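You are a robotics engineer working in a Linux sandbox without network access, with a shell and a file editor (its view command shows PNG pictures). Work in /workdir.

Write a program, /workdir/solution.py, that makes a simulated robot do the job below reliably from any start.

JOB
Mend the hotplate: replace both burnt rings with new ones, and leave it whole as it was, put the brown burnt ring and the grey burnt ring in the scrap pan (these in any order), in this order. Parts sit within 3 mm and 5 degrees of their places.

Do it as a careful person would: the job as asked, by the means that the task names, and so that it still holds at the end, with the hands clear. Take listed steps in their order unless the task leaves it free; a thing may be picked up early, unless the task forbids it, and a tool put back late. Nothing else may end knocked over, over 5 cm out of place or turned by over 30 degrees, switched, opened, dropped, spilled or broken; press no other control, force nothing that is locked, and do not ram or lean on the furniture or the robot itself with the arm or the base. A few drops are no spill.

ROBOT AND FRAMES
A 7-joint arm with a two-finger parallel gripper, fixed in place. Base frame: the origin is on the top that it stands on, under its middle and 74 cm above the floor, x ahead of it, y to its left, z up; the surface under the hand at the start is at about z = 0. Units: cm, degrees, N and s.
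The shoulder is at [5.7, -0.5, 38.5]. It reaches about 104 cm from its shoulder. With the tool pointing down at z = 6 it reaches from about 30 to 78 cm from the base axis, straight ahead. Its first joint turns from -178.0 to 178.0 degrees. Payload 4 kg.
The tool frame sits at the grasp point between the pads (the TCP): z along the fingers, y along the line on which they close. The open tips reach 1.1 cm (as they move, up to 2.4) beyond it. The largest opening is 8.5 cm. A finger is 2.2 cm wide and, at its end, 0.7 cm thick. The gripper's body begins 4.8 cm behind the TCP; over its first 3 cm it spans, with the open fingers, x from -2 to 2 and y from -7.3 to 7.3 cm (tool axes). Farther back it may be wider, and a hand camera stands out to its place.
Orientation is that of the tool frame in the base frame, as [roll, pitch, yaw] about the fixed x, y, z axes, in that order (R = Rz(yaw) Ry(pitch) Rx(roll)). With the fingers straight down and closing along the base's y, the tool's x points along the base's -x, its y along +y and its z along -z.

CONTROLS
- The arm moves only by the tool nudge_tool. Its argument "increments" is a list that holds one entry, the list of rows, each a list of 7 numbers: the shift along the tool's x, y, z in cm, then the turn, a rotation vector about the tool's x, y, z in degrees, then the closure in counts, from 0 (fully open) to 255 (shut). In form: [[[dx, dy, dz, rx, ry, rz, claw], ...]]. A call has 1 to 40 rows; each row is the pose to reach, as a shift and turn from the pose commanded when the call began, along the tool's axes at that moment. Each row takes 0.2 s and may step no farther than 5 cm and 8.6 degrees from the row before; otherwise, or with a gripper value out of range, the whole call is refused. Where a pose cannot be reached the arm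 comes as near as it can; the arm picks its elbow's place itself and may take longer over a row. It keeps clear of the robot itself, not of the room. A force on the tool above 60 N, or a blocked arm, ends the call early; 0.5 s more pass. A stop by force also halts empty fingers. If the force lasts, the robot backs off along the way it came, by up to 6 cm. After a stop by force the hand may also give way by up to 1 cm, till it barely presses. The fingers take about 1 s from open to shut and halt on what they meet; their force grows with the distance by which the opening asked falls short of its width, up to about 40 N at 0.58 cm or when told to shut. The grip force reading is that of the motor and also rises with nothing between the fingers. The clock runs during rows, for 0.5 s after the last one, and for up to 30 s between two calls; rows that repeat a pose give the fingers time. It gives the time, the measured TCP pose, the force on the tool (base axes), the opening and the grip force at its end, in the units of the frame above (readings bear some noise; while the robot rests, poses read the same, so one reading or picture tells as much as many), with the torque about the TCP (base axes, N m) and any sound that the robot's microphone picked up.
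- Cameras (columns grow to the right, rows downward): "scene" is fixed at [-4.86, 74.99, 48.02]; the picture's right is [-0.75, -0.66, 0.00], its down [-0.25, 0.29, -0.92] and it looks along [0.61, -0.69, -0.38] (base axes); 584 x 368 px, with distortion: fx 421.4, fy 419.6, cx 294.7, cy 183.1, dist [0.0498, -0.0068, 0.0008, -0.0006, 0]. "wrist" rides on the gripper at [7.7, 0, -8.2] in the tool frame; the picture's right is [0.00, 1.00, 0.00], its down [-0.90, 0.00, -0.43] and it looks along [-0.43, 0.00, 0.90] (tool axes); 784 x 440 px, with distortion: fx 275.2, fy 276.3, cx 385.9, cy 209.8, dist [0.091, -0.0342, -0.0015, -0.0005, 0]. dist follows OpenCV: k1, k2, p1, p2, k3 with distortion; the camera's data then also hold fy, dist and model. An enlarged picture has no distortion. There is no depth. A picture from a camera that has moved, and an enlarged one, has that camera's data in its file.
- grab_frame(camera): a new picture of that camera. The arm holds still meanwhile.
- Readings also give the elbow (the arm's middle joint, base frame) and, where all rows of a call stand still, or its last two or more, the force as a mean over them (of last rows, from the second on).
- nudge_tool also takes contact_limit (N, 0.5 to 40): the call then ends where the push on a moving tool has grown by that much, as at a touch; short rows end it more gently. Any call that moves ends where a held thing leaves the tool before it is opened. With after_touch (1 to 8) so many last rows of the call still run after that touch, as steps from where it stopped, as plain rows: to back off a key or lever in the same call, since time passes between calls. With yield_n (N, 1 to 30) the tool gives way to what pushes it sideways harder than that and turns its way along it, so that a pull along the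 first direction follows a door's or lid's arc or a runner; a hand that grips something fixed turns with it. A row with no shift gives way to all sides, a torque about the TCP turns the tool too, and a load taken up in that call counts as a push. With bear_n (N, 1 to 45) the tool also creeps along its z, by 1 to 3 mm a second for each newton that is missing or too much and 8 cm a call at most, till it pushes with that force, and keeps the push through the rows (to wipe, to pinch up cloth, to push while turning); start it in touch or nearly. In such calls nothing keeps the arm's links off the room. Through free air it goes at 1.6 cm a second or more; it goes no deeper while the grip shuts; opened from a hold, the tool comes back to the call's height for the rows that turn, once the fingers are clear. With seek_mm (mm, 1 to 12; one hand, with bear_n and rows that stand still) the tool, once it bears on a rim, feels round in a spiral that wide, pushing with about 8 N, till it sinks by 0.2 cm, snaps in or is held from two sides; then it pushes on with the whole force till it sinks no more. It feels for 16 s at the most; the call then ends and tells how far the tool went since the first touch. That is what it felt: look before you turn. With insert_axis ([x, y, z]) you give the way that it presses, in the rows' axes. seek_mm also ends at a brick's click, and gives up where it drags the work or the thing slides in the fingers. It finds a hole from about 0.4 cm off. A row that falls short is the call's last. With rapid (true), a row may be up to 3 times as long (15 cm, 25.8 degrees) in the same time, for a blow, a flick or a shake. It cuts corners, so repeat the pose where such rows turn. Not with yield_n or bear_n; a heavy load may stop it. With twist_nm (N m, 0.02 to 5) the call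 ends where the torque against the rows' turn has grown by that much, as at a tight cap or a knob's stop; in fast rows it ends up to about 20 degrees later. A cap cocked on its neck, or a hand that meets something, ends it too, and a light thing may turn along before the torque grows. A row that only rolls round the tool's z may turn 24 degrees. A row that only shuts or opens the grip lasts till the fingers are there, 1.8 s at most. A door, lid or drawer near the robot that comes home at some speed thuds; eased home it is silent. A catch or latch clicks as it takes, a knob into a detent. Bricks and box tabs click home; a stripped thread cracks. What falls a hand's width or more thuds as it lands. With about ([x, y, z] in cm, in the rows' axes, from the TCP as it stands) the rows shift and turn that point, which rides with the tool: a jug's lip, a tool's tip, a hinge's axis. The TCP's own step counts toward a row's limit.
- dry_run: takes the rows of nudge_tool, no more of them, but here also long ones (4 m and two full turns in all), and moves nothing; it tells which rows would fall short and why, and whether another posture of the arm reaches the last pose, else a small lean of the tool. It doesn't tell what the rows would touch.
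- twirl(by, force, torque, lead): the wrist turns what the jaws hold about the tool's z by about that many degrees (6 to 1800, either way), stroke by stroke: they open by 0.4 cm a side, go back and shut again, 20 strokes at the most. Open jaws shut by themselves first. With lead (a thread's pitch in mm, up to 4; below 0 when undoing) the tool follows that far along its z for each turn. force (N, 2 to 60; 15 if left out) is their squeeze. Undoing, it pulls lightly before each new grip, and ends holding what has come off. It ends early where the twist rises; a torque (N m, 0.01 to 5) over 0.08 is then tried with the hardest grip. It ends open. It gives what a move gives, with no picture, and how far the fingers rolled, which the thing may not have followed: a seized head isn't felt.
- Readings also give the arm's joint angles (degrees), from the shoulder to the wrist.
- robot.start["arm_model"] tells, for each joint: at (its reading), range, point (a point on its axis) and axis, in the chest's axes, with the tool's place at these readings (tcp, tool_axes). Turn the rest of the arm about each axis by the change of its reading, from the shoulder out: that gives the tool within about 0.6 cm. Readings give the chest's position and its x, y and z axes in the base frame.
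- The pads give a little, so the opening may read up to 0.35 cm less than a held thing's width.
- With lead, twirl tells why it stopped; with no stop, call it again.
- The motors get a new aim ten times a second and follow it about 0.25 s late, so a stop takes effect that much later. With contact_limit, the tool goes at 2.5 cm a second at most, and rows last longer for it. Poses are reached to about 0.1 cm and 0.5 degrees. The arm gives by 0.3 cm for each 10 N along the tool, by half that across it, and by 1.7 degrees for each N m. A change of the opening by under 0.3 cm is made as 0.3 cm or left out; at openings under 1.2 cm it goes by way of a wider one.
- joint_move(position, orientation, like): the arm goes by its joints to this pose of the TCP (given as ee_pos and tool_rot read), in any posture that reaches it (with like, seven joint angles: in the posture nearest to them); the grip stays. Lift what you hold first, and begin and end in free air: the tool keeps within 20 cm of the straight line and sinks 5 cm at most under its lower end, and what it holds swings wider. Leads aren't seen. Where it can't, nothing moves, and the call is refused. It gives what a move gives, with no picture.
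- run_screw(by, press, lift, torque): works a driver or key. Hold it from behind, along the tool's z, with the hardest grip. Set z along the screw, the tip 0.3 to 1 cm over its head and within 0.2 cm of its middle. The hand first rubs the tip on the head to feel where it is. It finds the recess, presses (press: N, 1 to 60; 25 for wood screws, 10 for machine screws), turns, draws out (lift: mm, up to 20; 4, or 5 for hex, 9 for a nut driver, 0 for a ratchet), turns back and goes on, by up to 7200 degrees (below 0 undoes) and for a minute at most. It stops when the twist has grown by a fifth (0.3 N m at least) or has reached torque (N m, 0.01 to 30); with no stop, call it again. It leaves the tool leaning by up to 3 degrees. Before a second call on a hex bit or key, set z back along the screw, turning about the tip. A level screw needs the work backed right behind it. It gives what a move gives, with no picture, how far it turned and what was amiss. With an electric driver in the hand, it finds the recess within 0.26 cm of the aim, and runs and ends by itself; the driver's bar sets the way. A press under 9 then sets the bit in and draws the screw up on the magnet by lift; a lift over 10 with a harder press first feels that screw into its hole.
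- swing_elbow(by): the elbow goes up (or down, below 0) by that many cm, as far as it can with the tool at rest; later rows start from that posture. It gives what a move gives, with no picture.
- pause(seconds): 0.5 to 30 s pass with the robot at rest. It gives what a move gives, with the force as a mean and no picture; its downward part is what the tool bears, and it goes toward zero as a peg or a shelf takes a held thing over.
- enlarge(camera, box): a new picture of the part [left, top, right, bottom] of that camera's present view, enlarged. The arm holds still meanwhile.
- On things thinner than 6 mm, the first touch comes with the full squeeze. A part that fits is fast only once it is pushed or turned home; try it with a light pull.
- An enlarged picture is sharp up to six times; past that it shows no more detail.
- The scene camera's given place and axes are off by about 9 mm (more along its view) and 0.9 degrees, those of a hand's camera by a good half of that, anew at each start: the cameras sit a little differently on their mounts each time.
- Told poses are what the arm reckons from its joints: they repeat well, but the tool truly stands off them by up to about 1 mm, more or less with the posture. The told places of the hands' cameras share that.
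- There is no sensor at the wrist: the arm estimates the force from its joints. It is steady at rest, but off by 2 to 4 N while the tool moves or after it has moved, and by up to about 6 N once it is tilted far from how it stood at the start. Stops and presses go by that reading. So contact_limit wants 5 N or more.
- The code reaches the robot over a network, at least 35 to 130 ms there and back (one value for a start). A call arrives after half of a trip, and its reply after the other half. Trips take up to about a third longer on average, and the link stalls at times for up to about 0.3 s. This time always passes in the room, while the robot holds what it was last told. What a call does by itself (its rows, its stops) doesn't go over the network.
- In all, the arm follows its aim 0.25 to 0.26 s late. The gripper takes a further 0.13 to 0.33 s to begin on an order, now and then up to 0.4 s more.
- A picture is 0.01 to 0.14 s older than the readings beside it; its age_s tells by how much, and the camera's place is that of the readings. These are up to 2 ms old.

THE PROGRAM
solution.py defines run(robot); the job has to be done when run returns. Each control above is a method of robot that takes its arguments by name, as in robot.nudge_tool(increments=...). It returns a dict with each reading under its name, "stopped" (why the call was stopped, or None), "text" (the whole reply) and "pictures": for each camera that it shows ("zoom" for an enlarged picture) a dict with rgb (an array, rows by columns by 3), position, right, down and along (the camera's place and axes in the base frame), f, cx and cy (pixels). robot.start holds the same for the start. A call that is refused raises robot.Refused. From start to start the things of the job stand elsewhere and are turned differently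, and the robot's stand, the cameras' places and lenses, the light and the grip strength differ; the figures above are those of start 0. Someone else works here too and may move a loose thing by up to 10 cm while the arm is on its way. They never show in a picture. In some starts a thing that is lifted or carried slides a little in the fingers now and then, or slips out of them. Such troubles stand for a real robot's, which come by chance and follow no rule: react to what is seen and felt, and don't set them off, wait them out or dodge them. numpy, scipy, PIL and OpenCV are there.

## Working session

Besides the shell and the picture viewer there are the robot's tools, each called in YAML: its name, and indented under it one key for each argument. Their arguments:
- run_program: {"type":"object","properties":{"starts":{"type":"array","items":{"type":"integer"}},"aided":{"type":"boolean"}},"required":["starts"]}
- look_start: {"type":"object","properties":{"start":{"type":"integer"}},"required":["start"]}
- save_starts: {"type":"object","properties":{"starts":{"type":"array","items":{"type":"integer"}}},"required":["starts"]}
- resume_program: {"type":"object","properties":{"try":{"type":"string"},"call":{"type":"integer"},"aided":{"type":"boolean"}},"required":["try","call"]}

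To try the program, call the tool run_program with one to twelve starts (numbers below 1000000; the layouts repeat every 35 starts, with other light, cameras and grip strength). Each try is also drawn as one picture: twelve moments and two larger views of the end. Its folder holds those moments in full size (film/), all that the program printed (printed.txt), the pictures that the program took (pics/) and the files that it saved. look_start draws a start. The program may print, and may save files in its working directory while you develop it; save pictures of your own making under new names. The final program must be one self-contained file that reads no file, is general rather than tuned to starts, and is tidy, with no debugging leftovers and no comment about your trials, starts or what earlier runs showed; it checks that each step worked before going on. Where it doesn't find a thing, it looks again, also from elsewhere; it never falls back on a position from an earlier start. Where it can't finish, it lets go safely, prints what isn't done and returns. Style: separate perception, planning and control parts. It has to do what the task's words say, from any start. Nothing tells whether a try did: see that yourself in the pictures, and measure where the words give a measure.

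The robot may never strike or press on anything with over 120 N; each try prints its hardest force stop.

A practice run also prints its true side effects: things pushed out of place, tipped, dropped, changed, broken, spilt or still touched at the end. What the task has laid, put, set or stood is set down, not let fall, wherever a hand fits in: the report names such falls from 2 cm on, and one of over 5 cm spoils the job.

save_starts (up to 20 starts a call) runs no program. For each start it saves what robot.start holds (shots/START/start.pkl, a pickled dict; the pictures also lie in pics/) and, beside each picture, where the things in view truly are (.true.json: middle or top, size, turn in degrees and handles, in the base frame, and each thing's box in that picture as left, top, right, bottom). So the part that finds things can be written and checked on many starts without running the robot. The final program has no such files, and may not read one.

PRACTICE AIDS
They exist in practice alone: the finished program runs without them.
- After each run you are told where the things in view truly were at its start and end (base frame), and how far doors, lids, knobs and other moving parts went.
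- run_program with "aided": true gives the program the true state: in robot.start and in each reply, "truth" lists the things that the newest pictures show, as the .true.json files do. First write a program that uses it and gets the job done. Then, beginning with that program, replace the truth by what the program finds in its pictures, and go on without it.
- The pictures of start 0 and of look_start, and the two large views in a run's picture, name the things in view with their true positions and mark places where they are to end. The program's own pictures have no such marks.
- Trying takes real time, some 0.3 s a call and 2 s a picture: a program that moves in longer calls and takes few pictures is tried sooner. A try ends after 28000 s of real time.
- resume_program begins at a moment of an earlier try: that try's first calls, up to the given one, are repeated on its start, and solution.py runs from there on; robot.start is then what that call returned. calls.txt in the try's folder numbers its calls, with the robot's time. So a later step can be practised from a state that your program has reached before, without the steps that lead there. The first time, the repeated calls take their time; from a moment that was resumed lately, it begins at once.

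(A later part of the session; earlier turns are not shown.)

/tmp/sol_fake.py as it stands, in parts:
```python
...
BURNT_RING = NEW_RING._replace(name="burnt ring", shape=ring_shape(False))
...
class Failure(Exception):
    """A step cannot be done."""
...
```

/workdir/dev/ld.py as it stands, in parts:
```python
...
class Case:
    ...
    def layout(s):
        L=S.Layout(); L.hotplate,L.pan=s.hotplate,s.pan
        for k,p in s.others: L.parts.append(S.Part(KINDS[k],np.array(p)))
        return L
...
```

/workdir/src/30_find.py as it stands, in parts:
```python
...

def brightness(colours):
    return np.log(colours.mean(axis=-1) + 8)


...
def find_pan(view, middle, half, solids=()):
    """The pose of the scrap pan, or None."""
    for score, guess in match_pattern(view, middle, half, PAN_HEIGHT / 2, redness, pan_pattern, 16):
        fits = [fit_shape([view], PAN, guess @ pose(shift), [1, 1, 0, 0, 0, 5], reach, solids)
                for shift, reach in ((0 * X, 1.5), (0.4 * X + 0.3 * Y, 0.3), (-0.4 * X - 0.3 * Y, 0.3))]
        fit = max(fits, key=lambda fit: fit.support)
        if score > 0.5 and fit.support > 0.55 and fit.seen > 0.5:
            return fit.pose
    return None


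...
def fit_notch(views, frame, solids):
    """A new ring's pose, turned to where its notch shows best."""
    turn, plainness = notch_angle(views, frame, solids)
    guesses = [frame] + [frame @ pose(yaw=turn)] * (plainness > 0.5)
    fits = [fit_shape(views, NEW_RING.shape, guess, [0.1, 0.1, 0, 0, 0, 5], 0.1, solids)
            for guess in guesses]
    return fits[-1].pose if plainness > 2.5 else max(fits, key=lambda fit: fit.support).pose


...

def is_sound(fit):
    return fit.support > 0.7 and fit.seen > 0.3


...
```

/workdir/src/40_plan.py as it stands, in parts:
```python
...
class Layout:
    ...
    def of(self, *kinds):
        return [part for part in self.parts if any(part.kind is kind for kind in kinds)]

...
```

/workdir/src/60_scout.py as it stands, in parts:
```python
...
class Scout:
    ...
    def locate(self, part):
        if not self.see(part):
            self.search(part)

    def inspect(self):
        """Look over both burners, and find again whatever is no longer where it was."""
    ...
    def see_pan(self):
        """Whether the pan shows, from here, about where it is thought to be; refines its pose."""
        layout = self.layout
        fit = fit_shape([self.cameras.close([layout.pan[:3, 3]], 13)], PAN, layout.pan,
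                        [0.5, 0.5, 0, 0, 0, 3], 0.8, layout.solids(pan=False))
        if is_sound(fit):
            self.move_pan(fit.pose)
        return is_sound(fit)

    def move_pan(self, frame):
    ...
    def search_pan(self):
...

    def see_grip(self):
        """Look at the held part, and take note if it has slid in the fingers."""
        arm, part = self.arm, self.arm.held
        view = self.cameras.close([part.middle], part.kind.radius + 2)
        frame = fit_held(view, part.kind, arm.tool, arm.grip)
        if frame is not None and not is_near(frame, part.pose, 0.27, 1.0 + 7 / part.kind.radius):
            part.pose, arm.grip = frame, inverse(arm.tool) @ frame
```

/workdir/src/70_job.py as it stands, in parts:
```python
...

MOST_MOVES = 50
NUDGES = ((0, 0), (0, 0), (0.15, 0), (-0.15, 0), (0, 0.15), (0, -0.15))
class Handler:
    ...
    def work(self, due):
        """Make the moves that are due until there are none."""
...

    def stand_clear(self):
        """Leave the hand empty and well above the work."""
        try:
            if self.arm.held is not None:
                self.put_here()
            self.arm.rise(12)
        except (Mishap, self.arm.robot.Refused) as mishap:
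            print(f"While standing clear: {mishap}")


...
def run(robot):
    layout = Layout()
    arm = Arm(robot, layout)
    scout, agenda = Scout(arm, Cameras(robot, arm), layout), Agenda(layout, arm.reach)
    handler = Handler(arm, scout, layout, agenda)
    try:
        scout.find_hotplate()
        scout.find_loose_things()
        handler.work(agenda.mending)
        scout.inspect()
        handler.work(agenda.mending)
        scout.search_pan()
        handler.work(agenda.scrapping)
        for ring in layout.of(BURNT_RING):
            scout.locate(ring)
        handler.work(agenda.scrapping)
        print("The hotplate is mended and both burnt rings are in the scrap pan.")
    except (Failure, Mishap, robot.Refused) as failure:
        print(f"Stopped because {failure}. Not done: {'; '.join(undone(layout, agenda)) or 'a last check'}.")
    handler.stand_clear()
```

```bash
cd /workdir && grep -B22 -A22 "SEE#310" runs/015_start4/log.txt | cut -c1-150; grep -E "LOOSE|NONE|none" /tmp/fake_11:1.txt /tmp/fake_30:1.txt; grep -E "PLAN" /tmp/fake_11:1.txt | head -1;  grep -E "PLAN" /tmp/fake_30:1.txt | head -12
```

```text
  #296 n35 t391 35.26 1.88 16.27 | 179.7 10.4 -29.9 F 0 0 0 w5.21 q 20 31 29 126 -30 40 2  
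     fit (35.17 2.00 13.56 y90.1 t4.3) s0.96 v0.94
 GRIP#297 new ring change [-0.06 -0.07  0.2   0.    4.57  0.  ] err(0.22 -0.07 0.25 y0.1) true[34.9, 2.1, 14.1] t3
  #298 n3 t392 35.33 1.82 16.46 | -179.9 14.4 -29.8 F 0 -1 -2 w5.21 q 17 33 29 123 -29 45 3  
  #299 n9 t394 35.20 1.82 13.63 | -179.9 14.4 -30.3 F 1 -0 0 w5.21 q 16 37 27 124 -34 41 7 STOP row 8: touch; the c {'stopped in row 8': "the force on
  #300 n4 t395 35.33 1.76 16.37 | 179.9 15.1 -29.9 F 2 -1 -4 w5.21 q 18 34 30 122 -30 47 4  
     fit (35.10 1.97 13.66 y90.1 t0.3) s0.97 v0.94
 GRIP#301 new ring change [ 0. -0.  0. -0. -0. -0.] err(0.16 -0.00 0.18 y0.1) true[34.9, 2.0, 14.3] t1
  #302 n1 t396 35.31 1.77 16.45 | -179.9 14.4 -29.8 F 1 -0 -5 w5.21 q 18 33 30 123 -30 46 4  
  #303 n9 t398 35.28 1.83 13.56 | -179.9 14.3 -29.9 F 1 -0 -1 w5.21 q 16 37 26 124 -33 41 7 STOP row 8: touch; the c {'stopped in row 8': "the force o
  #304 n4 t400 35.30 1.84 16.48 | 180.0 15.1 -29.9 F 0 -1 -3 w5.21 q 18 34 29 122 -29 46 3  
     fit (35.07 2.03 13.78 y90.1 t0.8) s0.97 v0.94
 GRIP#305 new ring change [ 0. -0.  0. -0. -0. -0.] err(0.23 -0.02 0.19 y0.1) true[34.8, 2.1, 14.4] t0
  #306 n1 t401 35.29 1.99 16.41 | 179.7 14.6 -30.4 F -1 -2 -3 w5.21 q 18 34 29 122 -30 46 3  
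  #307 n9 t403 35.41 1.78 12.86 | 180.0 14.1 -29.9 F 0 -2 1 w5.21 q 15 38 25 124 -34 40 7 STOP row 9: touch; the c {'stopped in row 9': "the force on 
  #308 n1 t404 35.28 1.93 12.83 | -179.8 14.6 -29.8 F 1 -2 2 w6.09 q 15 38 25 124 -34 40 7  
  #309 n9 t407 36.42 1.23 21.49 | -179.8 14.6 -29.9 F -1 2 -1 w6.09 q 19 28 32 118 -23 55 -2  
   TRUE#310 new flame ring [35.0, 2.1, 10.7] y180.0 t0
     fit (34.98 2.07 9.91 y90.0 t1.1) s0.99 v1.00
     fit (34.98 2.05 9.90 y90.0 t0.0) s0.99 v1.00
     fit (34.98 2.06 9.90 y90.1 t0.0) s1.00 v1.00
     fit (34.98 2.05 9.90 y101.1 t0.0) s0.94 v1.00
 SEE#310 new ring True (34.98 2.05 9.90 y101.1 t0.0) err(-0.02 -0.05 0.00 y11.1) true[35.0, 2.1, 10.7] t0
PLAN new ring from (34.98 2.05 9.90 y101.1 t0.0) yaw -64 lean 0 roll -88 open 7.0 direct goal (35.03 2.04 9.90 y90.0 t0.0)
  #313 n10 t410 34.95 2.08 21.10 | -179.8 0.1 -63.6 F 1 -0 0 w6.09 q 38 20 44 132 -24 35 -40  
  #314 n1 t411 34.96 2.07 21.09 | -179.9 0.1 -64.1 F 1 -0 1 w7.07 q 38 20 44 132 -25 35 -40  
     fit (34.93 2.11 9.86 y101.1 t1.3) s0.99 v1.00
     fit (34.92 2.07 9.90 y101.1 t0.0) s0.99 v1.00
     fit (34.92 2.06 9.90 y104.3 t0.0) s0.92 v1.00
     fit (34.92 2.07 9.90 y88.9 t0.0) s0.99 v1.00
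 SEE#315 new ring True (34.92 2.07 9.90 y88.9 t0.0) err(-0.08 -0.03 0.00 y-1.1) true[35.0, 2.1, 10.7] t0
PLAN cap from (31.24 7.13 8.50 y45.0 t0.0) yaw -60 lean -10 roll -85 open 7.4 direct goal (35.03 2.04 10.90 y90.0 t0.0)
  #318 n5 t413 31.81 6.20 19.60 | 179.8 10.0 -59.9 F 1 -2 -1 w7.07 q 32 22 36 134 -35 39 -27  
  #319 n1 t415 31.81 6.22 19.60 | 179.8 10.1 -59.9 F -0 -1 -0 w7.49 q 32 22 36 134 -35 39 -27  
     fit (31.22 7.06 8.51 y45.0 t1.1) s0.98 v0.92
     fit (31.23 7.06 8.50 y45.0 t0.0) s0.99 v0.93
 SEE#320 cap True (31.23 7.06 8.50 y45.0 t0.0) err(0.03 -0.04 -0.05 y-0.0) true[31.2, 7.1, 9.3] t0
  #321 n5 t416 31.25 6.86 14.61 | 179.8 10.1 -59.9 F 0 1 1 w7.49 q 25 30 27 137 -48 30 -15  
  #322 n8 t419 31.35 6.86 10.93 | -179.8 9.7 -59.9 F 1 0 2 w7.49 q 17 36 17 139 -61 22 -3  
  #323 n1 t420 31.36 6.87 10.94 | -179.8 9.7 -59.9 F 1 0 2 w5.81 q 17 36 17 139 -61 22 -3  
  #324 n5 t422 31.38 6.94 14.33 | -179.9 10.0 -60.2 F 0 -2 -2 w2.69 q 24 30 26 138 -50 29 -14 STOP row 5: the held thing left the tool; the commanded 
PRINT the cap slipped out of the fingers; trying again
  #326 n6 t424 31.39 6.92 22.36 | -179.8 10.0 -60.2 F -1 -1 -1 w0.0 q 36 17 38 133 -28 43 -36  
  #327 n1 t426 31.37 6.93 22.34 | -179.8 10.0 -60.2 F -1 -1 -1 w8.5 q 36 17 38 133 -28 43 -36  
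 SEARCH cap from (31.26 7.16 11.89 y44.7 t0.3)
/tmp/fake_11:1.txt:LOOSE pan (76.20 21.60 0.00 y-169.0 t0.0) rings ['(32.10 31.20 0.00 y-70.0 t0.0)', '(7.13 20.62 0.00 y169.0 t0.0)']
/tmp/fake_11:1.txt:PLAN new ring from (7.13 20.62 0.00 y169.0 t0.0) none [5.8s]
/tmp/fake_11:1.txt:PLAN new ring from (7.13 20.62 0.00 y169.0 t0.0) TIGHT none [6.1s]
/tmp/fake_30:1.txt:LOOSE pan (77.30 22.80 0.00 y-159.0 t0.0) rings ['(15.80 24.30 0.00 y-1.0 t0.0)', '(10.04 18.64 0.00 y9.0 t0.0)']
/tmp/fake_30:1.txt:PLAN new ring from (10.04 18.64 0.00 y9.0 t0.0) none [7.5s]
/tmp/fake_30:1.txt:PLAN new ring from (10.04 18.64 0.00 y9.0 t0.0) TIGHT none [7.1s]
/tmp/fake_30:1.txt:PLAN new ring from (10.04 18.64 0.00 y9.0 t0.0) none [7.4s]
/tmp/fake_30:1.txt:PLAN new ring from (10.04 18.64 0.00 y9.0 t0.0) TIGHT none [7.2s]
PLAN grate from (50.00 12.00 8.50 y90.0 t0.0) yaw 45 lean 0 roll 10 open 5.5 direct goal (30.00 12.00 9.40 y45.0 t0.0)
PLAN grate from (55.00 12.00 8.50 y90.0 t0.0) yaw 45 lean 0 roll 11 open 5.5 direct goal (35.00 12.00 9.40 y45.0 t0.0)
PLAN cap from (55.00 12.00 10.90 y90.0 t0.0) yaw 75 lean 0 roll 41 open 7.4 direct goal (58.80 7.00 8.50 y90.0 t0.0)
PLAN burnt ring from (55.00 12.00 9.90 y90.0 t0.0) yaw 30 lean 10 roll -2 open 7.0 bench goal (80.00 9.00 0.00 y90.0 t0.0) [1.5s]
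PLAN new ring from (15.80 24.30 0.00 y-1.0 t0.0) yaw 14 lean -10 roll -65 open 7.0 direct goal (55.00 12.00 9.90 y90.0 t0.0)
PLAN cap from (58.80 17.00 8.50 y105.0 t0.0) yaw 90 lean 0 roll 52 open 6.6 direct goal (55.00 12.00 10.90 y90.0 t0.0)
PLAN cap from (60.44 16.33 8.50 y119.3 t0.0) yaw 29 lean 10 roll -6 open 7.4 direct goal (55.00 12.00 10.90 y90.0 t0.0)
PLAN cap from (59.77 13.35 10.90 y70.3 t0.0) yaw -20 lean 0 roll -54 open 7.4 direct goal (55.00 12.00 10.90 y90.0 t0.0)
PLAN grate from (35.00 12.00 9.40 y135.0 t0.0) yaw -0 lean 0 roll -42 open 5.5 direct goal (55.00 12.00 8.50 y90.0 t0.0)
PLAN grate from (35.00 12.00 8.50 y90.0 t0.0) yaw -45 lean 0 roll -87 open 5.5 direct goal (55.00 12.00 9.40 y45.0 t0.0)
PLAN cap from (35.00 12.00 10.90 y90.0 t0.0) yaw 15 lean 0 roll -27 open 7.4 direct goal (38.80 7.00 8.50 y90.0 t0.0)
PLAN burnt ring from (35.00 12.00 9.90 y90.0 t0.0) yaw 90 lean -10 roll 39 open 7.0 bench goal (62.50 29.00 0.00 y90.0 t0.0) [2.4s]
PLAN new ring from (10.04 18.64 0.00 y9.0 t0.0) none [7.5s]
```

```bash
cd /workdir && grep -h -B1 " PAN#" runs/01[45]_*/log.txt | grep fit | awk '{print $(NF-1),$NF}' | sort | uniq -c | sort -k2 | head -12; grep -B3 -A14 "PAN#263" runs/014_start0/log.txt | cut -c1-150
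```

```text
      1 s0.69 v0.58
      1 s0.73 v0.58
      1 s0.77 v0.57
      1 s0.81 v0.68
      1 s0.83 v0.62
      1 s0.83 v0.76
      1 s0.84 v0.80
      1 s0.84 v0.84
      1 s0.84 v0.99
      1 s0.85 v0.68
      1 s0.86 v0.88
      1 s0.87 v0.83
     fit (84.86 17.77 4.23 y148.5 t0.6) s0.98 v0.98
 GRIP#262 burnt ring change [ 0. -0. -0. -0. -0. -0.] err(0.00 0.03 0.05 y-0.5) true[84.8, 17.7, 5.0] t0
     fit (82.20 16.29 0.00 y28.2 t0.0) s0.69 v0.58
 PAN#263 False (82.17 16.29 0.00 y28.4 t0.0) [([82.2, 16.2, 0.4], -152.0)]
  #265 n10 t368 80.24 15.86 25.07 | -180.0 -15.0 13.4 F -2 1 -4 w5.4 q 10 61 -9 36 8 68 -1  
     fit (82.18 16.28 0.00 y28.4 t0.0) s0.86 v0.88
 PAN#267 True (82.18 16.28 0.00 y28.4 t0.0) [([82.2, 16.2, 0.4], -152.0)]
  #269 n10 t371 84.30 17.58 6.86 | 179.6 -19.9 13.4 F -2 1 -2 w5.4 q 11 77 -7 37 8 47 -3  
     fit (84.80 17.73 4.26 y148.4 t0.4) s0.98 v0.97
 GRIP#270 burnt ring change [ 0. -0. -0. -0. -0. -0.] err(-0.03 -0.02 0.08 y-0.6) true[84.8, 17.7, 5.0] t0
     fit (82.20 16.31 0.00 y28.2 t0.0) s0.73 v0.58
 PAN#271 True (82.20 16.31 0.00 y28.2 t0.0) [([82.2, 16.2, 0.4], -152.0)]
  #272 n1 t372 84.36 17.58 6.72 | -179.9 -19.6 13.2 F -3 0 -2 w5.4 q 10 77 -7 36 8 48 -2  
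  #273 n8 t375 84.47 17.77 2.98 | 179.9 -20.3 12.8 F -1 -0 2 w5.4 q 11 80 -6 36 8 44 -3  
  #274 n1 t376 84.45 17.67 2.71 | -179.6 -20.0 12.7 F -2 0 1 w6.04 q 11 81 -7 35 8 44 -3  
  #275 n9 t378 82.72 17.32 11.22 | -179.6 -20.1 12.7 F -1 0 -2 w6.04 q 10 70 -9 45 10 46 -4  
   TRUE#276 burnt ring [85.0, 17.8, 1.2] y-121.0 t0
     fit (84.91 17.85 -0.18 y148.2 t1.0) s0.98 v1.00
```

```bash
cd /workdir && cat > dev/ed.py <<'E'
def sub(p,a,b):
    p='/workdir/'+p; s=open(p).read(); assert s.count(a)==1,(p,a,s.count(a)); open(p,'w').write(s.replace(a,b))
E
python3 - <<'E'
import sys; sys.path.insert(0,'dev')
from ed import sub
sub('src/30_find.py','''    return fits[-1].pose if plainness > 2.5 else max(fits, key=lambda fit: fit.support).pose
''','''    if plainness > 2.5 and abs(turn) > 20:
        return fits[-1].pose
    return max(fits[::-1], key=lambda fit: fit.support).pose
''')
sub('src/30_find.py','''def is_sound(fit):
    return fit.support > 0.7 and fit.seen > 0.3
''','''def is_sound(fit, least=0.7):
    return fit.support > least and fit.seen > 0.3
''')
sub('src/30_find.py',"if score > 0.5 and fit.support > 0.55 and fit.seen > 0.5:","if score > 0.5 and fit.support > PAN_SUPPORT and fit.seen > 0.5:")
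sub('src/30_find.py','''def brightness(colours):''','''PAN_SUPPORT = 0.55


def brightness(colours):''')
sub('src/60_scout.py','''        if is_sound(fit):
            self.move_pan(fit.pose)
        return is_sound(fit)
''','''        if is_sound(fit, PAN_SUPPORT):
            self.move_pan(fit.pose)
        return is_sound(fit, PAN_SUPPORT)
''')
sub('src/60_scout.py','''    def see_grip(self):''','''    def inspect_pan(self):
        """Make sure of where the pan and the burnt rings are."""
        self.search_pan()
        for ring in self.layout.of(BURNT_RING):
            self.locate(ring)

    def see_grip(self):''')
sub('src/70_job.py','''    def stand_clear(self):''','''    def finish(self, due, check):
        """Work, check the result, and make good what the check brings to light."""
        for _ in range(MOST_CHECKS):
            self.work(due)
            check()
            if not due():
                return
        raise Failure("the result did not pass its check")

    def stand_clear(self):''')
sub('src/70_job.py',"MOST_MOVES = 50","MOST_MOVES, MOST_CHECKS = 50, 4")
sub('src/70_job.py','''        handler.work(agenda.mending)
        scout.inspect()
        handler.work(agenda.mending)
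        scout.search_pan()
        handler.work(agenda.scrapping)
        for ring in layout.of(BURNT_RING):
            scout.locate(ring)
        handler.work(agenda.scrapping)
''','''        handler.finish(agenda.mending, scout.inspect)
        scout.search_pan()
        handler.finish(agenda.scrapping, scout.inspect_pan)
''')
E
./build.sh
```

```text
2096 solution.py
```

run_program:
  starts: [1,2,8,11,14,15,16,17,18,19,20,21]
  aided: true

```text
start 1: the program ran to its end; ended at 439 s after 331 calls; force stops 0; side effects: none; picture: runs/016_start1/film.png
truly, at the start (base frame, cm): new flame ring middle [17.5, 21.9, 0.8], turned -163.0 degrees; burner cap middle [55.0, 12.0, 11.7], turned 180.0 degrees; pan grate middle [55.0, 12.0, 11.3], turned 180.0 degrees; new flame ring middle [2.3, 23.8, 0.8], turned -130.0 degrees; burner cap middle [35.0, 12.0, 11.7], turned 180.0 degrees; pan grate middle [35.0, 12.0, 11.3], turned 180.0 degrees; burnt ring middle [55.0, 12.0, 10.7], turned 180.0 degrees; burnt ring middle [35.0, 12.0, 10.7], turned 180.0 degrees; scrap top [83.5, 23.4, 0.4], turned 176.0 degrees; salvaged hotplate middle [45.0, 11.0, 5.6], turned 180.0 degrees; leaflet middle [44.8, -22.9, 13.3], turned 176.0 degrees; salvaged hotplate left knob middle [55.0, 24.1, 4.5], turned to 0.0 degrees (shut 0.0, open 90.0); salvaged hotplate right knob middle [35.0, 24.1, 4.5], turned to 0.0 degrees (shut 0.0, open 90.0)
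truly, at the end (base frame, cm): new flame ring middle [54.9, 12.0, 10.7], turned 180.0 degrees; burner cap middle [54.9, 12.0, 11.7], turned 180.0 degrees; pan grate middle [55.0, 12.1, 11.3], turned 180.0 degrees; new flame ring middle [35.0, 12.0, 10.7], turned -180.0 degrees; burner cap middle [35.0, 12.1, 11.7], turned 180.0 degrees; pan grate middle [35.1, 12.0, 11.3], turned -180.0 degrees; burnt ring middle [86.6, 23.3, 1.2], turned -154.0 degrees; burnt ring middle [80.0, 23.7, 1.2], turned -154.0 degrees; scrap top [83.5, 23.4, 0.4], turned 176.0 degrees; scrap pan middle [83.5, 23.4, 1.5], turned 176.0 degrees; salvaged hotplate left knob middle [55.0, 24.1, 4.5], turned to 0.0 degrees (shut 0.0, open 90.0); salvaged hotplate middle [45.0, 11.0, 5.6], turned 180.0 degrees
truly, parts that move: salvaged hotplate left knob turns from 0 (shut) to 90 (open) degrees: 0 at the start, 0 to 0 on the way, 0 at the end; salvaged hotplate right knob turns from 0 (shut) to 90 (open) degrees: 0 at the start, 0 to 0 on the way, 0 at the end
The hotplate is mended and both burnt rings are in the scrap pan.

start 2: the program ran to its end; ended at 502 s after 327 calls; force stops 0; side effects: none; picture: runs/016_start2/film.png
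truly, at the start (base frame, cm): new flame ring middle [31.6, 23.2, 0.8], turned 121.0 degrees; burner cap middle [47.4, -16.3, 11.7], turned 135.0 degrees; pan grate middle [47.4, -16.3, 11.3], turned 135.0 degrees; new flame ring middle [22.3, 19.3, 0.8], turned 3.0 degrees; burner cap middle [33.2, -2.1, 11.7], turned 135.0 degrees; pan grate middle [33.2, -2.1, 11.3], turned 135.0 degrees; burnt ring middle [47.4, -16.3, 10.7], turned 135.0 degrees; burnt ring middle [33.2, -2.1, 10.7], turned 135.0 degrees; scrap top [74.6, -25.9, 0.4], turned 147.0 degrees; salvaged hotplate right knob middle [41.8, 6.4, 4.5], turned to 0.0 degrees (shut 0.0, open 90.0); salvaged hotplate middle [39.6, -9.9, 5.6], turned 135.0 degrees; salvaged hotplate left knob middle [55.9, -7.7, 4.5], turned to 0.0 degrees (shut 0.0, open 90.0)
truly, at the end (base frame, cm): new flame ring middle [47.4, -16.3, 10.7], turned 136.0 degrees; burner cap middle [47.4, -16.2, 11.7], turned 135.0 degrees; pan grate middle [47.5, -16.3, 11.3], turned 135.0 degrees; new flame ring middle [33.3, -2.1, 10.7], turned 135.0 degrees; burner cap middle [33.3, -2.1, 11.7], turned 135.0 degrees; pan grate middle [33.4, -2.1, 11.3], turned 135.0 degrees; burnt ring middle [77.2, -27.6, 1.2], turned 117.0 degrees; burnt ring middle [72.2, -24.4, 1.2], turned -164.0 degrees; scrap top [74.6, -25.9, 0.4], turned 147.0 degrees; scrap pan middle [74.6, -25.9, 1.5], turned 147.0 degrees; salvaged hotplate left knob middle [55.9, -7.7, 4.5], turned to 0.0 degrees (shut 0.0, open 90.0)
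truly, parts that move: salvaged hotplate right knob turns from 0 (shut) to 90 (open) degrees: 0 at the start, 0 to 0 on the way, 0 at the end; salvaged hotplate left knob turns from 0 (shut) to 90 (open) degrees: 0 at the start, 0 to 0 on the way, 0 at the end
the fingers did not get hold of the burnt ring; trying again
The hotplate is mended and both burnt rings are in the scrap pan.

start 8: the program ran to its end; ended at 413 s after 297 calls; force stops 0; side effects: none; picture: runs/016_start8/film.png
truly, at the start (base frame, cm): new flame ring middle [21.0, 19.7, 0.8], turned -65.0 degrees; burner cap middle [60.0, 12.0, 11.7], turned 180.0 degrees; pan grate middle [60.0, 12.0, 11.3], turned 180.0 degrees; new flame ring middle [18.0, 28.6, 0.8], turned 36.0 degrees; burner cap middle [40.0, 12.0, 11.7], turned 180.0 degrees; pan grate middle [40.0, 12.0, 11.3], turned 180.0 degrees; burnt ring middle [60.0, 12.0, 10.7], turned 180.0 degrees; burnt ring middle [40.0, 12.0, 10.7], turned 180.0 degrees; scrap top [85.6, 22.9, 0.4], turned 171.0 degrees; salvaged hotplate right knob middle [40.0, 24.1, 4.5], turned to 0.0 degrees (shut 0.0, open 90.0); salvaged hotplate middle [50.0, 11.0, 5.6], turned 180.0 degrees; salvaged hotplate left knob middle [60.0, 24.1, 4.5], turned to -0.0 degrees (shut 0.0, open 90.0)
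truly, at the end (base frame, cm): new flame ring middle [60.0, 12.0, 10.7], turned 180.0 degrees; burner cap middle [60.0, 11.9, 11.7], turned 180.0 degrees; pan grate middle [60.0, 12.0, 11.3], turned -180.0 degrees; new flame ring middle [39.9, 12.1, 10.7], turned 180.0 degrees; burner cap middle [40.0, 12.0, 11.7], turned 180.0 degrees; pan grate middle [39.9, 12.0, 11.3], turned -180.0 degrees; burnt ring middle [81.9, 23.6, 1.2], turned -175.0 degrees; burnt ring middle [88.6, 22.5, 1.2], turned -129.0 degrees; scrap top [85.5, 22.9, 0.4], turned 171.0 degrees; scrap pan middle [85.5, 22.9, 1.5], turned 171.0 degrees; salvaged hotplate left knob middle [60.0, 24.1, 4.5], turned to 0.0 degrees (shut 0.0, open 90.0); salvaged hotplate middle [50.0, 11.0, 5.6], turned 180.0 degrees
truly, parts that move: salvaged hotplate right knob turns from 0 (shut) to 90 (open) degrees: 0 at the start, 0 to 0 on the way, 0 at the end; salvaged hotplate left knob turns from 0 (shut) to 90 (open) degrees: -0 at the start, -0 to -0 on the way, 0 at the end
The hotplate is mended and both burnt rings are in the scrap pan.

start 11: the program ran to its end; ended at 424 s after 299 calls; force stops 0; side effects: none; picture: runs/016_start11/film.png
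truly, at the start (base frame, cm): new flame ring middle [32.1, 31.2, 0.8], turned 20.0 degrees; burner cap middle [50.0, 12.0, 11.7], turned 180.0 degrees; pan grate middle [50.0, 12.0, 11.3], turned 180.0 degrees; new flame ring middle [10.7, 26.1, 0.8], turned -101.0 degrees; burner cap middle [30.0, 12.0, 11.7], turned 180.0 degrees; pan grate middle [30.0, 12.0, 11.3], turned 180.0 degrees; burnt ring middle [50.0, 12.0, 10.7], turned 180.0 degrees; burnt ring middle [30.0, 12.0, 10.7], turned 180.0 degrees; scrap top [76.2, 21.6, 0.4], turned -169.0 degrees; salvaged hotplate middle [40.0, 11.0, 5.6], turned 180.0 degrees; salvaged hotplate left knob middle [50.0, 24.1, 4.5], turned to 0.0 degrees (shut 0.0, open 90.0); leaflet middle [42.2, -17.7, 13.3], turned 177.0 degrees; salvaged hotplate right knob middle [30.0, 24.1, 4.5], turned to 0.0 degrees (shut 0.0, open 90.0)
truly, at the end (base frame, cm): new flame ring middle [50.0, 12.0, 10.7], turned 179.0 degrees; burner cap middle [49.9, 12.0, 11.7], turned 180.0 degrees; pan grate middle [50.1, 12.1, 11.3], turned 180.0 degrees; new flame ring middle [29.9, 12.0, 10.7], turned 179.0 degrees; burner cap middle [29.9, 12.0, 11.7], turned -180.0 degrees; pan grate middle [30.1, 11.9, 11.3], turned 180.0 degrees; burnt ring middle [79.1, 22.2, 1.2], turned 176.0 degrees; burnt ring middle [72.5, 21.0, 1.2], turned 160.0 degrees; scrap top [76.2, 21.6, 0.4], turned -169.0 degrees; scrap pan middle [76.2, 21.6, 1.5], turned -169.0 degrees; salvaged hotplate left knob middle [50.0, 24.1, 4.5], turned to 0.0 degrees (shut 0.0, open 90.0)
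truly, parts that move: salvaged hotplate left knob turns from 0 (shut) to 90 (open) degrees: 0 at the start, 0 to 0 on the way, 0 at the end; salvaged hotplate right knob turns from 0 (shut) to 90 (open) degrees: 0 at the start, 0 to 0 on the way, 0 at the end
The hotplate is mended and both burnt rings are in the scrap pan.

start 14: the program ran to its end; ended at 494 s after 352 calls; force stops 0; side effects: none; picture: runs/016_start14/film.png
truly, at the start (base frame, cm): new flame ring middle [1.6, 30.2, 0.8], turned 170.0 degrees; burner cap middle [37.5, 47.4, 11.7], turned -135.0 degrees; pan grate middle [37.5, 47.4, 11.3], turned -135.0 degrees; new flame ring middle [-9.6, 23.2, 0.8], turned -104.0 degrees; burner cap middle [23.3, 33.2, 11.7], turned -135.0 degrees; pan grate middle [23.3, 33.2, 11.3], turned -135.0 degrees; burnt ring middle [37.5, 47.4, 10.7], turned -135.0 degrees; burnt ring middle [23.3, 33.2, 10.7], turned -135.0 degrees; scrap top [53.5, 64.1, 0.4], turned -133.0 degrees; leaflet middle [57.0, 28.9, 13.3], turned -142.0 degrees; salvaged hotplate middle [31.1, 39.6, 5.6], turned -135.0 degrees
truly, at the end (base frame, cm): new flame ring middle [37.5, 47.4, 10.7], turned -135.0 degrees; burner cap middle [37.4, 47.4, 11.7], turned -135.0 degrees; pan grate middle [37.5, 47.3, 11.3], turned -135.0 degrees; new flame ring middle [23.3, 33.2, 10.7], turned -134.0 degrees; burner cap middle [23.4, 33.2, 11.7], turned -135.0 degrees; pan grate middle [23.2, 33.2, 11.3], turned -135.0 degrees; burnt ring middle [51.5, 61.9, 1.2], turned -147.0 degrees; burnt ring middle [56.1, 66.8, 1.2], turned -73.0 degrees; scrap top [53.5, 64.1, 0.4], turned -133.0 degrees; scrap pan middle [53.5, 64.1, 1.5], turned -133.0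 degrees; salvaged hotplate left knob middle [28.9, 56.0, 4.5], turned to 0.0 degrees (shut 0.0, open 90.0); salvaged hotplate middle [31.1, 39.6, 5.6], turned -135.0 degrees; leaflet middle [57.0, 28.9, 13.3], turned -142.0 degrees
truly, parts that move: salvaged hotplate right knob turns from 0 (shut) to 90 (open) degrees: 0 at the start, 0 to 0 on the way, 0 at the end; salvaged hotplate left knob turns from 0 (shut) to 90 (open) degrees: 0 at the start, 0 to 0 on the way, 0 at the end
the fingers did not get hold of the new ring; trying again
The hotplate is mended and both burnt rings are in the scrap pan.

start 15: the program ran to its end; ended at 2715 s after 10796 calls; force stops 0; side effects: none; picture: runs/016_start15/film.png
truly, at the start (base frame, cm): new flame ring middle [30.2, 23.2, 0.8], turned -48.0 degrees; burner cap middle [50.0, 7.0, 11.7], turned 180.0 degrees; pan grate middle [50.0, 7.0, 11.3], turned 180.0 degrees; new flame ring middle [14.0, 23.3, 0.8], turned -32.0 degrees; burner cap middle [30.0, 7.0, 11.7], turned 180.0 degrees; pan grate middle [30.0, 7.0, 11.3], turned 180.0 degrees; burnt ring middle [50.0, 7.0, 10.7], turned 180.0 degrees; burnt ring middle [30.0, 7.0, 10.7], turned 180.0 degrees; scrap top [75.9, 11.7, 0.4], turned 144.0 degrees; salvaged hotplate left knob middle [50.0, 19.1, 4.5], turned to 0.0 degrees (shut 0.0, open 90.0); salvaged hotplate middle [40.0, 6.0, 5.6], turned 180.0 degrees; salvaged hotplate right knob middle [30.0, 19.1, 4.5], turned to 0.0 degrees (shut 0.0, open 90.0); scrap pan middle [75.9, 11.7, 1.5], turned 144.0 degrees
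truly, at the end (base frame, cm): new flame ring middle [50.0, 6.9, 10.7], turned 179.0 degrees; burner cap middle [50.0, 7.0, 11.7], turned 177.0 degrees; pan grate middle [50.0, 7.0, 11.3], turned -180.0 degrees; new flame ring middle [77.6, 24.0, 0.8], turned -119.0 degrees; burner cap middle [26.2, 11.9, 9.3], turned -166.0 degrees; pan grate middle [50.1, 7.0, 12.2], turned 135.0 degrees; burnt ring middle [67.7, 1.5, 0.8], turned 180.0 degrees; burnt ring middle [65.0, 24.1, 0.8], turned 180.0 degrees; scrap top [75.9, 11.7, 0.4], turned 144.0 degrees; scrap pan middle [75.9, 11.7, 1.5], turned 144.0 degrees; salvaged hotplate left knob middle [50.0, 19.1, 4.5], turned to 0.0 degrees (shut 0.0, open 90.0); salvaged hotplate middle [40.0, 6.0, 5.6], turned 180.0 degrees
truly, parts that move: salvaged hotplate left knob turns from 0 (shut) to 90 (open) degrees: 0 at the start, 0 to 0 on the way, 0 at the end; salvaged hotplate right knob turns from 0 (shut) to 90 (open) degrees: 0 at the start, 0 to 0 on the way, 0 at the end
the grate slipped out of the fingers; trying again
the grate slipped out of the fingers; trying again
the new ring slipped out of the fingers; trying again
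the new ring slipped out of the fingers; trying again
Stopped because too many moves went wrong. Not done: the new ring of burner 2 is not in its place; the cap of burner 2 is not in its place; the grate of burner 2 is not in its place; the burnt ring of burner 1 is not in the pan; the burnt ring of burner 2 is not in the pan.

start 16: the program ran to its end; ended at 499 s after 344 calls; force stops 0; side effects: none; picture: runs/016_start16/film.png
truly, at the start (base frame, cm): new flame ring middle [67.9, -34.5, 0.8], turned -66.0 degrees; burner cap middle [40.0, -17.0, 11.7], turned 0.0 degrees; pan grate middle [40.0, -17.0, 11.3], turned 0.0 degrees; new flame ring middle [94.8, -20.7, 0.8], turned -13.0 degrees; burner cap middle [60.0, -17.0, 11.7], turned 0.0 degrees; pan grate middle [60.0, -17.0, 11.3], turned 0.0 degrees; burnt ring middle [40.0, -17.0, 10.7], turned 0.0 degrees; burnt ring middle [60.0, -17.0, 10.7], turned 0.0 degrees; scrap top [18.5, -27.5, 0.4], turned 1.0 degrees; salvaged hotplate left knob middle [40.0, -29.1, 4.5], turned to 0.0 degrees (shut 0.0, open 90.0); scrap pan middle [18.5, -27.5, 1.5], turned 1.0 degrees; salvaged hotplate middle [50.0, -16.0, 5.6], turned 0.0 degrees; salvaged hotplate right knob middle [60.0, -29.1, 4.5], turned to 0.0 degrees (shut 0.0, open 90.0)
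truly, at the end (base frame, cm): new flame ring middle [39.9, -17.0, 10.7], turned 0.0 degrees; burner cap middle [39.9, -17.0, 11.7], turned -2.0 degrees; pan grate middle [40.0, -17.0, 11.3], turned 0.0 degrees; new flame ring middle [60.1, -16.9, 10.7], turned 1.0 degrees; burner cap middle [60.1, -17.0, 11.7], turned 0.0 degrees; pan grate middle [59.9, -17.0, 11.3], turned 0.0 degrees; burnt ring middle [21.2, -27.5, 1.2], turned -29.0 degrees; burnt ring middle [14.8, -27.6, 1.2], turned -45.0 degrees; scrap top [18.5, -27.5, 0.4], turned 1.0 degrees; scrap pan middle [18.5, -27.5, 1.5], turned 1.0 degrees; salvaged hotplate left knob middle [40.0, -29.1, 4.5], turned to 0.0 degrees (shut 0.0, open 90.0)
truly, parts that move: salvaged hotplate left knob turns from 0 (shut) to 90 (open) degrees: 0 at the start, 0 to 0 on the way, 0 at the end; salvaged hotplate right knob turns from 0 (shut) to 90 (open) degrees: 0 at the start, 0 to 0 on the way, 0 at the end
the cap slipped out of the fingers; trying again
The hotplate is mended and both burnt rings are in the scrap pan.

start 17: the program ran to its end; ended at 433 s after 300 calls; force stops 0; side effects: none; picture: runs/016_start17/film.png
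truly, at the start (base frame, cm): new flame ring middle [45.1, 1.9, 0.8], turned -64.0 degrees; burner cap middle [47.4, -23.3, 11.7], turned 135.0 degrees; pan grate middle [47.4, -23.3, 11.3], turned 135.0 degrees; new flame ring middle [27.8, 11.1, 0.8], turned -135.0 degrees; burner cap middle [33.2, -9.2, 11.7], turned 135.0 degrees; pan grate middle [33.2, -9.2, 11.3], turned 135.0 degrees; burnt ring middle [47.4, -23.3, 10.7], turned 135.0 degrees; burnt ring middle [33.2, -9.2, 10.7], turned 135.0 degrees; scrap top [68.9, -32.2, 0.4], turned 109.0 degrees; salvaged hotplate right knob middle [41.8, -0.6, 4.5], turned to 0.0 degrees (shut 0.0, open 90.0)
truly, at the end (base frame, cm): new flame ring middle [47.4, -23.3, 10.7], turned 135.0 degrees; burner cap middle [47.4, -23.3, 11.7], turned 135.0 degrees; pan grate middle [47.5, -23.3, 11.3], turned 135.0 degrees; new flame ring middle [33.2, -9.2, 10.7], turned 135.0 degrees; burner cap middle [33.2, -9.3, 11.7], turned 135.0 degrees; pan grate middle [33.3, -9.2, 11.3], turned 135.0 degrees; burnt ring middle [69.9, -35.1, 1.2], turned 124.0 degrees; burnt ring middle [67.7, -28.8, 1.2], turned 49.0 degrees; scrap top [68.9, -32.2, 0.4], turned 109.0 degrees; scrap pan middle [68.9, -32.2, 1.5], turned 109.0 degrees; salvaged hotplate left knob middle [55.9, -14.8, 4.5], turned to 0.0 degrees (shut 0.0, open 90.0); salvaged hotplate middle [39.6, -17.0, 5.6], turned 135.0 degrees
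truly, parts that move: salvaged hotplate right knob turns from 0 (shut) to 90 (open) degrees: 0 at the start, 0 to 0 on the way, 0 at the end; salvaged hotplate left knob turns from 0 (shut) to 90 (open) degrees: 0 at the start, 0 to 0 on the way, 0 at the end
The hotplate is mended and both burnt rings are in the scrap pan.

start 18: the program ran to its end; ended at 409 s after 296 calls; force stops 0; side effects: none; picture: runs/016_start18/film.png
truly, at the start (base frame, cm): new flame ring middle [15.7, 28.8, 0.8], turned 136.0 degrees; burner cap middle [50.0, 12.0, 11.7], turned 180.0 degrees; pan grate middle [50.0, 12.0, 11.3], turned 180.0 degrees; new flame ring middle [33.7, 30.6, 0.8], turned 163.0 degrees; burner cap middle [30.0, 12.0, 11.7], turned 180.0 degrees; pan grate middle [30.0, 12.0, 11.3], turned 180.0 degrees; burnt ring middle [50.0, 12.0, 10.7], turned 180.0 degrees; burnt ring middle [30.0, 12.0, 10.7], turned 180.0 degrees; salvaged hotplate right knob middle [30.0, 24.1, 4.5], turned to 0.0 degrees (shut 0.0, open 90.0); salvaged hotplate left knob middle [50.0, 24.1, 4.5], turned to 0.0 degrees (shut 0.0, open 90.0)
truly, at the end (base frame, cm): new flame ring middle [29.9, 12.0, 10.7], turned -179.0 degrees; burner cap middle [49.9, 12.0, 11.7], turned 180.0 degrees; pan grate middle [50.1, 12.0, 11.3], turned 180.0 degrees; new flame ring middle [50.0, 12.0, 10.7], turned 180.0 degrees; burner cap middle [29.9, 12.0, 11.7], turned -180.0 degrees; pan grate middle [30.0, 11.9, 11.3], turned -180.0 degrees; burnt ring middle [78.8, 13.5, 1.2], turned 124.0 degrees; burnt ring middle [72.9, 16.4, 1.2], turned 139.0 degrees; scrap top [76.1, 14.7, 0.4], turned 155.0 degrees; scrap pan middle [76.1, 14.7, 1.5], turned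 155.0 degrees; salvaged hotplate left knob middle [50.0, 24.1, 4.5], turned to 0.0 degrees (shut 0.0, open 90.0)
truly, parts that move: salvaged hotplate right knob turns from 0 (shut) to 90 (open) degrees: 0 at the start, 0 to 0 on the way, 0 at the end; salvaged hotplate left knob turns from 0 (shut) to 90 (open) degrees: 0 at the start, 0 to 0 on the way, 0 at the end
The hotplate is mended and both burnt rings are in the scrap pan.

start 19: the program ran to its end; ended at 512 s after 356 calls; force stops 0; side effects: none; picture: runs/016_start19/film.png
truly, at the start (base frame, cm): new flame ring middle [84.1, -25.9, 0.8], turned 103.0 degrees; burner cap middle [40.0, -17.0, 11.7], turned 0.0 degrees; pan grate middle [40.0, -17.0, 11.3], turned 0.0 degrees; new flame ring middle [68.0, -33.6, 0.8], turned 102.0 degrees; burner cap middle [60.0, -17.0, 11.7], turned 0.0 degrees; pan grate middle [60.0, -17.0, 11.3], turned 0.0 degrees; burnt ring middle [40.0, -17.0, 10.7], turned 0.0 degrees; burnt ring middle [60.0, -17.0, 10.7], turned 0.0 degrees; scrap top [13.1, -24.2, 0.4], turned -25.0 degrees; salvaged hotplate left knob middle [40.0, -29.1, 4.5], turned to -0.0 degrees (shut 0.0, open 90.0); salvaged hotplate right knob middle [60.0, -29.1, 4.5], turned to 0.0 degrees (shut 0.0, open 90.0); salvaged hotplate middle [50.0, -16.0, 5.6], turned 0.0 degrees; scrap pan middle [13.1, -24.2, 1.5], turned -25.0 degrees
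truly, at the end (base frame, cm): new flame ring middle [60.1, -17.1, 10.7], turned 0.0 degrees; burner cap middle [40.1, -17.0, 11.7], turned 0.0 degrees; pan grate middle [40.0, -17.0, 11.3], turned 0.0 degrees; new flame ring middle [40.1, -17.1, 10.7], turned 0.0 degrees; burner cap middle [60.0, -17.0, 11.7], turned 0.0 degrees; pan grate middle [60.1, -17.0, 11.3], turned 0.0 degrees; burnt ring middle [15.7, -25.4, 1.2], turned -80.0 degrees; burnt ring middle [9.4, -22.6, 1.2], turned -9.0 degrees; scrap top [13.1, -24.2, 0.4], turned -25.0 degrees; scrap pan middle [13.1, -24.2, 1.5], turned -25.0 degrees; salvaged hotplate left knob middle [40.0, -29.1, 4.5], turned to 0.0 degrees (shut 0.0, open 90.0)
truly, parts that move: salvaged hotplate left knob turns from 0 (shut) to 90 (open) degrees: -0 at the start, -0 to -0 on the way, 0 at the end; salvaged hotplate right knob turns from 0 (shut) to 90 (open) degrees: 0 at the start, 0 to 0 on the way, 0 at the end
the new ring slipped out of the fingers; trying again
the fingers did not get hold of the burnt ring; trying again
The hotplate is mended and both burnt rings are in the scrap pan.

start 20: the program ran to its end; ended at 407 s after 294 calls; force stops 0; side effects: none; picture: runs/016_start20/film.png
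truly, at the start (base frame, cm): new flame ring middle [71.8, -19.1, 0.8], turned -136.0 degrees; burner cap middle [35.0, -12.0, 11.7], turned 0.0 degrees; pan grate middle [35.0, -12.0, 11.3], turned 0.0 degrees; new flame ring middle [72.6, -30.4, 0.8], turned -7.0 degrees; burner cap middle [55.0, -12.0, 11.7], turned 0.0 degrees; pan grate middle [55.0, -12.0, 11.3], turned 0.0 degrees; burnt ring middle [35.0, -12.0, 10.7], turned 0.0 degrees; burnt ring middle [55.0, -12.0, 10.7], turned 0.0 degrees; scrap top [10.4, -25.9, 0.4], turned 14.0 degrees; salvaged hotplate middle [45.0, -11.0, 5.6], turned 0.0 degrees; leaflet middle [43.8, 23.8, 13.3], turned -10.0 degrees; salvaged hotplate left knob middle [35.0, -24.1, 4.5], turned to -0.0 degrees (shut 0.0, open 90.0); salvaged hotplate right knob middle [55.0, -24.1, 4.5], turned to 0.0 degrees (shut 0.0, open 90.0)
truly, at the end (base frame, cm): new flame ring middle [34.9, -11.9, 10.7], turned 0.0 degrees; burner cap middle [34.9, -12.0, 11.7], turned 0.0 degrees; pan grate middle [35.0, -11.9, 11.3], turned 0.0 degrees; new flame ring middle [55.1, -12.0, 10.7], turned 0.0 degrees; burner cap middle [55.1, -11.9, 11.7], turned 0.0 degrees; pan grate middle [55.0, -11.9, 11.3], turned 0.0 degrees; burnt ring middle [7.5, -26.6, 1.2], turned -61.0 degrees; burnt ring middle [14.1, -24.9, 1.2], turned -1.0 degrees; scrap top [10.4, -25.9, 0.4], turned 14.0 degrees; scrap pan middle [10.4, -25.9, 1.5], turned 14.0 degrees; salvaged hotplate left knob middle [35.0, -24.1, 4.5], turned to 0.0 degrees (shut 0.0, open 90.0)
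truly, parts that move: salvaged hotplate left knob turns from 0 (shut) to 90 (open) degrees: -0 at the start, -0 to -0 on the way, 0 at the end; salvaged hotplate right knob turns from 0 (shut) to 90 (open) degrees: 0 at the start, 0 to 0 on the way, 0 at the end
The hotplate is mended and both burnt rings are in the scrap pan.

start 21: the program ran to its end; ended at 426 s after 304 calls; force stops 0; side effects: none; picture: runs/016_start21/film.png
truly, at the start (base frame, cm): new flame ring middle [41.0, 27.9, 0.8], turned -6.0 degrees; burner cap middle [60.0, 12.0, 11.7], turned 180.0 degrees; pan grate middle [60.0, 12.0, 11.3], turned 180.0 degrees; new flame ring middle [21.6, 26.1, 0.8], turned 76.0 degrees; burner cap middle [40.0, 12.0, 11.7], turned 180.0 degrees; pan grate middle [40.0, 12.0, 11.3], turned 180.0 degrees; burnt ring middle [60.0, 12.0, 10.7], turned 180.0 degrees; burnt ring middle [40.0, 12.0, 10.7], turned 180.0 degrees; scrap top [80.5, 18.6, 0.4], turned 175.0 degrees; leaflet middle [53.5, -18.1, 13.3], turned -171.0 degrees; salvaged hotplate middle [50.0, 11.0, 5.6], turned 180.0 degrees
truly, at the end (base frame, cm): new flame ring middle [60.1, 11.9, 10.7], turned 179.0 degrees; burner cap middle [60.0, 11.9, 11.7], turned 180.0 degrees; pan grate middle [60.1, 12.0, 11.3], turned -180.0 degrees; new flame ring middle [40.1, 11.9, 10.7], turned -179.0 degrees; burner cap middle [40.0, 12.0, 11.7], turned -180.0 degrees; pan grate middle [40.1, 12.0, 11.3], turned 180.0 degrees; burnt ring middle [77.6, 18.8, 1.2], turned 160.0 degrees; burnt ring middle [84.3, 18.3, 1.2], turned -125.0 degrees; scrap top [80.5, 18.6, 0.4], turned 175.0 degrees; scrap pan middle [80.5, 18.6, 1.5], turned 175.0 degrees; salvaged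 hotplate left knob middle [60.0, 24.1, 4.5], turned to 0.0 degrees (shut 0.0, open 90.0); salvaged hotplate middle [50.0, 11.0, 5.6], turned 180.0 degrees
truly, parts that move: salvaged hotplate right knob turns from 0 (shut) to 90 (open) degrees: 0 at the start, 0 to 0 on the way, 0 at the end; salvaged hotplate left knob turns from 0 (shut) to 90 (open) degrees: 0 at the start, 0 to 0 on the way, 0 at the end
The hotplate is mended and both burnt rings are in the scrap pan.
```

```bash
cd /workdir && python3 dev/sum.py 016 | cut -c1-520; grep -vE "^  #|^     fit|GRIP|SEE.*True|INSP" runs/016_start15/log.txt | cut -c1-150 | sed -n '26,52p'
```

```text
016_start1 g0 c0 b10_ n-10 c0 g0 g0 {GRIP#149} c0 b0_ n-20_ {GRIP#215 e-0.0,0.0,0.1,4.9} n-10 c0 g0 b30 b20 OK
016_start2 g0 c0 b0_ n0 c10 g0 g0 c0 b0_ n-20 c0 g0 b20 b0 [PRINT the fingers did not get hold of the burnt ring; trying again] {#289 found} b-10 OK
016_start8 g0 c0 b10_ n-10 c0 g0 g0 c0 b10_ n0 c0 g0 b30 b20 OK
016_start11 g0 c0 b0_ n0 c0 g0 g0 c-10 b-10_ n-10 c-10 g0 b20 b0 OK
016_start14 g0 c0 b10_ n0 c0 g0 g0 c0 b-10_ n-30_ [PRINT the fingers did not get hold of the new ring; trying again] {#202 found} n-30_ n0 c0 g0 b10 b30 OK
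016_start15 g0 c0 b0_ n-10 {GRIP#92 e0.1,-0.1,0.1,-12.8} [ PUT FAILED] [ PUT FAILED] {SEE#96 F e0.1,-0.2,0.2,-5.6} {#102 found} c0 g0 g0 * {#156 found} g-2 * {#188 found} g-2 c-10 b10_ n-NONE n30_T n20_ n30_ n30_ n30_ n30_ n20_ n30_ n30_ n30_ n20_ n30_ n30_ {GRIP#3771 e-0.0,0.0,0.1,-4.1} n30_ n30_ n30_ n30_ * {#4855 found} n20_ n30_ n30_ n30_ n30_ n30_ n30_ n30_ n30_ n30_ n20_ n30_ n30_ n30_ n20_ n30_ * {#9160 found} n20_ n30_ n30_ n30_ n30_ n30_ [PRINT Stopped because too many moves went wrong. Not done: the new r
016_start16 g0 c0 b10_ n10 c-10 * {#115 found} c-10 {GRIP#143} g0 g0 c0 b-10_ {GRIP#211} n38_ {GRIP#228} n20 c0 g0 b10 b10 OK
016_start17 g0 c0 b0_ n-10 {GRIP#93 e0.2,0.4,-0.2,-5.9} [ PUT FAILED] [ PUT FAILED] {SEE#97 F e0.2,0.2,-0.2,-3.9} {#103 found} c0 g0 g0 c0 b20_ n-10 c0 g0 b10 b20 OK
016_start18 g0 c0 b0_ n0 c0 g0 g0 c-10 b-10_ n-10 c-10 g0 b10 b0 OK
016_start19 g0 c0 b0_ n10 * {#100 found} n10 c0 g0 g0 c0 b-10_ n30 c0 g0 b0 [PRINT the fingers did not get hold of the burnt ring; trying again] {#300 found} b0 b-10 OK
016_start20 g0 c0 b10_ n0 c0 g0 g0 c0 b-10_ n10 c0 g0 b10 b-10 OK
016_start21 g0 c0 b10_ n-20 n-20 {GRIP#98 e0.2,-0.4,0.2,-5.8} [ PUT FAILED] [ PUT FAILED] {SEE#102 F e0.3,-0.4,1.0,-2.6} {#108 found} c0 g0 g0 c0 b10_ n0 c0 g0 b10 b20 OK
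 SEARCH new ring from (50.49 6.34 10.26 y83.4 t37.8)
 FOUND#102 new ring (50.00 6.93 9.90 y89.6 t0.0) err(0.00 0.03 0.00 y0.6) true[50.0, 6.9, 10.7] t0 [8.0s]
PLAN cap from (55.03 10.81 8.50 y90.0 t0.0) yaw -0 lean 0 roll -32 open 6.6 direct goal (49.99 7.01 10.90 y90.0 t0.0)
PLAN grate from (30.05 7.02 9.40 y135.3 t0.0) yaw 0 lean 0 roll -36 open 5.5 direct goal (49.99 7.01 8.50 y90.0 t0.0)
PLAN grate from (29.99 7.01 8.50 y90.0 t0.0) yaw -45 lean 0 roll -81 open 5.5 direct goal (49.99 7.01 9.40 y45.0 t0.0)
PRINT the grate slipped out of the fingers; trying again
 SEARCH grate from (30.40 6.99 15.67 y90.9 t0.4)
   TRUE#153 pan grate [30.5, 7.3, 11.6] y-178.0 t2
 FOUND#156 grate (30.61 7.36 8.76 y92.4 t2.5) err(-0.01 0.05 -0.09 y0.4) true[30.5, 7.3, 11.6] t2 [14.7s]
PLAN grate from (30.60 7.38 8.76 y92.4 t2.5) yaw 137 lean -2 roll 100 open 5.5 direct goal (49.99 7.01 9.40 y45.0 t0.0)
PRINT the grate slipped out of the fingers; trying again
 SEARCH grate from (50.01 7.08 13.23 y45.0 t0.1)
   TRUE#185 pan grate [49.8, 7.6, 12.5] y125.0 t2
 FOUND#188 grate (49.68 7.53 9.74 y35.2 t2.5) err(-0.02 0.00 -0.01 y0.2) true[49.8, 7.6, 12.5] t2 [14.6s]
PLAN grate from (49.68 7.54 9.74 y35.2 t2.5) yaw 80 lean -2 roll 49 open 5.5 direct goal (49.99 7.01 9.40 y45.0 t0.0)
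   TRUE#217 pan grate [50.1, 7.0, 12.2] y135.0 t0
PLAN cap from (30.00 7.03 10.90 y90.0 t0.0) yaw 75 lean -10 roll 29 open 7.4 direct goal (33.79 2.01 8.50 y90.0 t0.0)
   TRUE#238 burner cap [26.2, 11.9, 9.3] y-166.0 t0
PLAN burnt ring from (29.99 7.01 9.90 y90.0 t0.0) yaw 135 lean 10 roll 109 open 7.0 bench goal (64.99 24.00 0.00 y90.0 t0.0) [4.0s]
   TRUE#276 burnt ring [65.0, 24.1, 0.8] y180.0 t0
PLAN new ring from (14.02 23.28 0.00 y-122.2 t0.0) none [44.4s]
PLAN new ring from (14.02 23.28 0.00 y-122.2 t0.0) TIGHT yaw 178 lean 30 roll 115 open 7.0 bench goal (77.49 24.00 0.00 y150.0 t0.0) [31.6s]
   TRUE#552 new flame ring [77.6, 24.0, 0.8] y-135.0 t0
PLAN new ring from (77.62 24.01 0.00 y134.5 t0.0) yaw 45 lean 20 roll 10 open 7.0 bench goal (79.99 24.00 0.00 y15.0 t0.0) [26.9s]
   TRUE#825 new flame ring [80.0, 24.0, 0.8] y-135.0 t0
PLAN new ring from (80.01 24.01 0.00 y135.2 t0.0) yaw 0 lean 30 roll -42 open 7.0 bench goal (77.49 24.00 0.00 y150.0 t0.0) [26.1s]
PLAN new ring from (77.53 24.02 0.00 y150.3 t0.0) yaw 15 lean 30 roll -24 open 7.0 bench goal (79.99 24.00 0.00 y15.0 t0.0) [26.8s]
```

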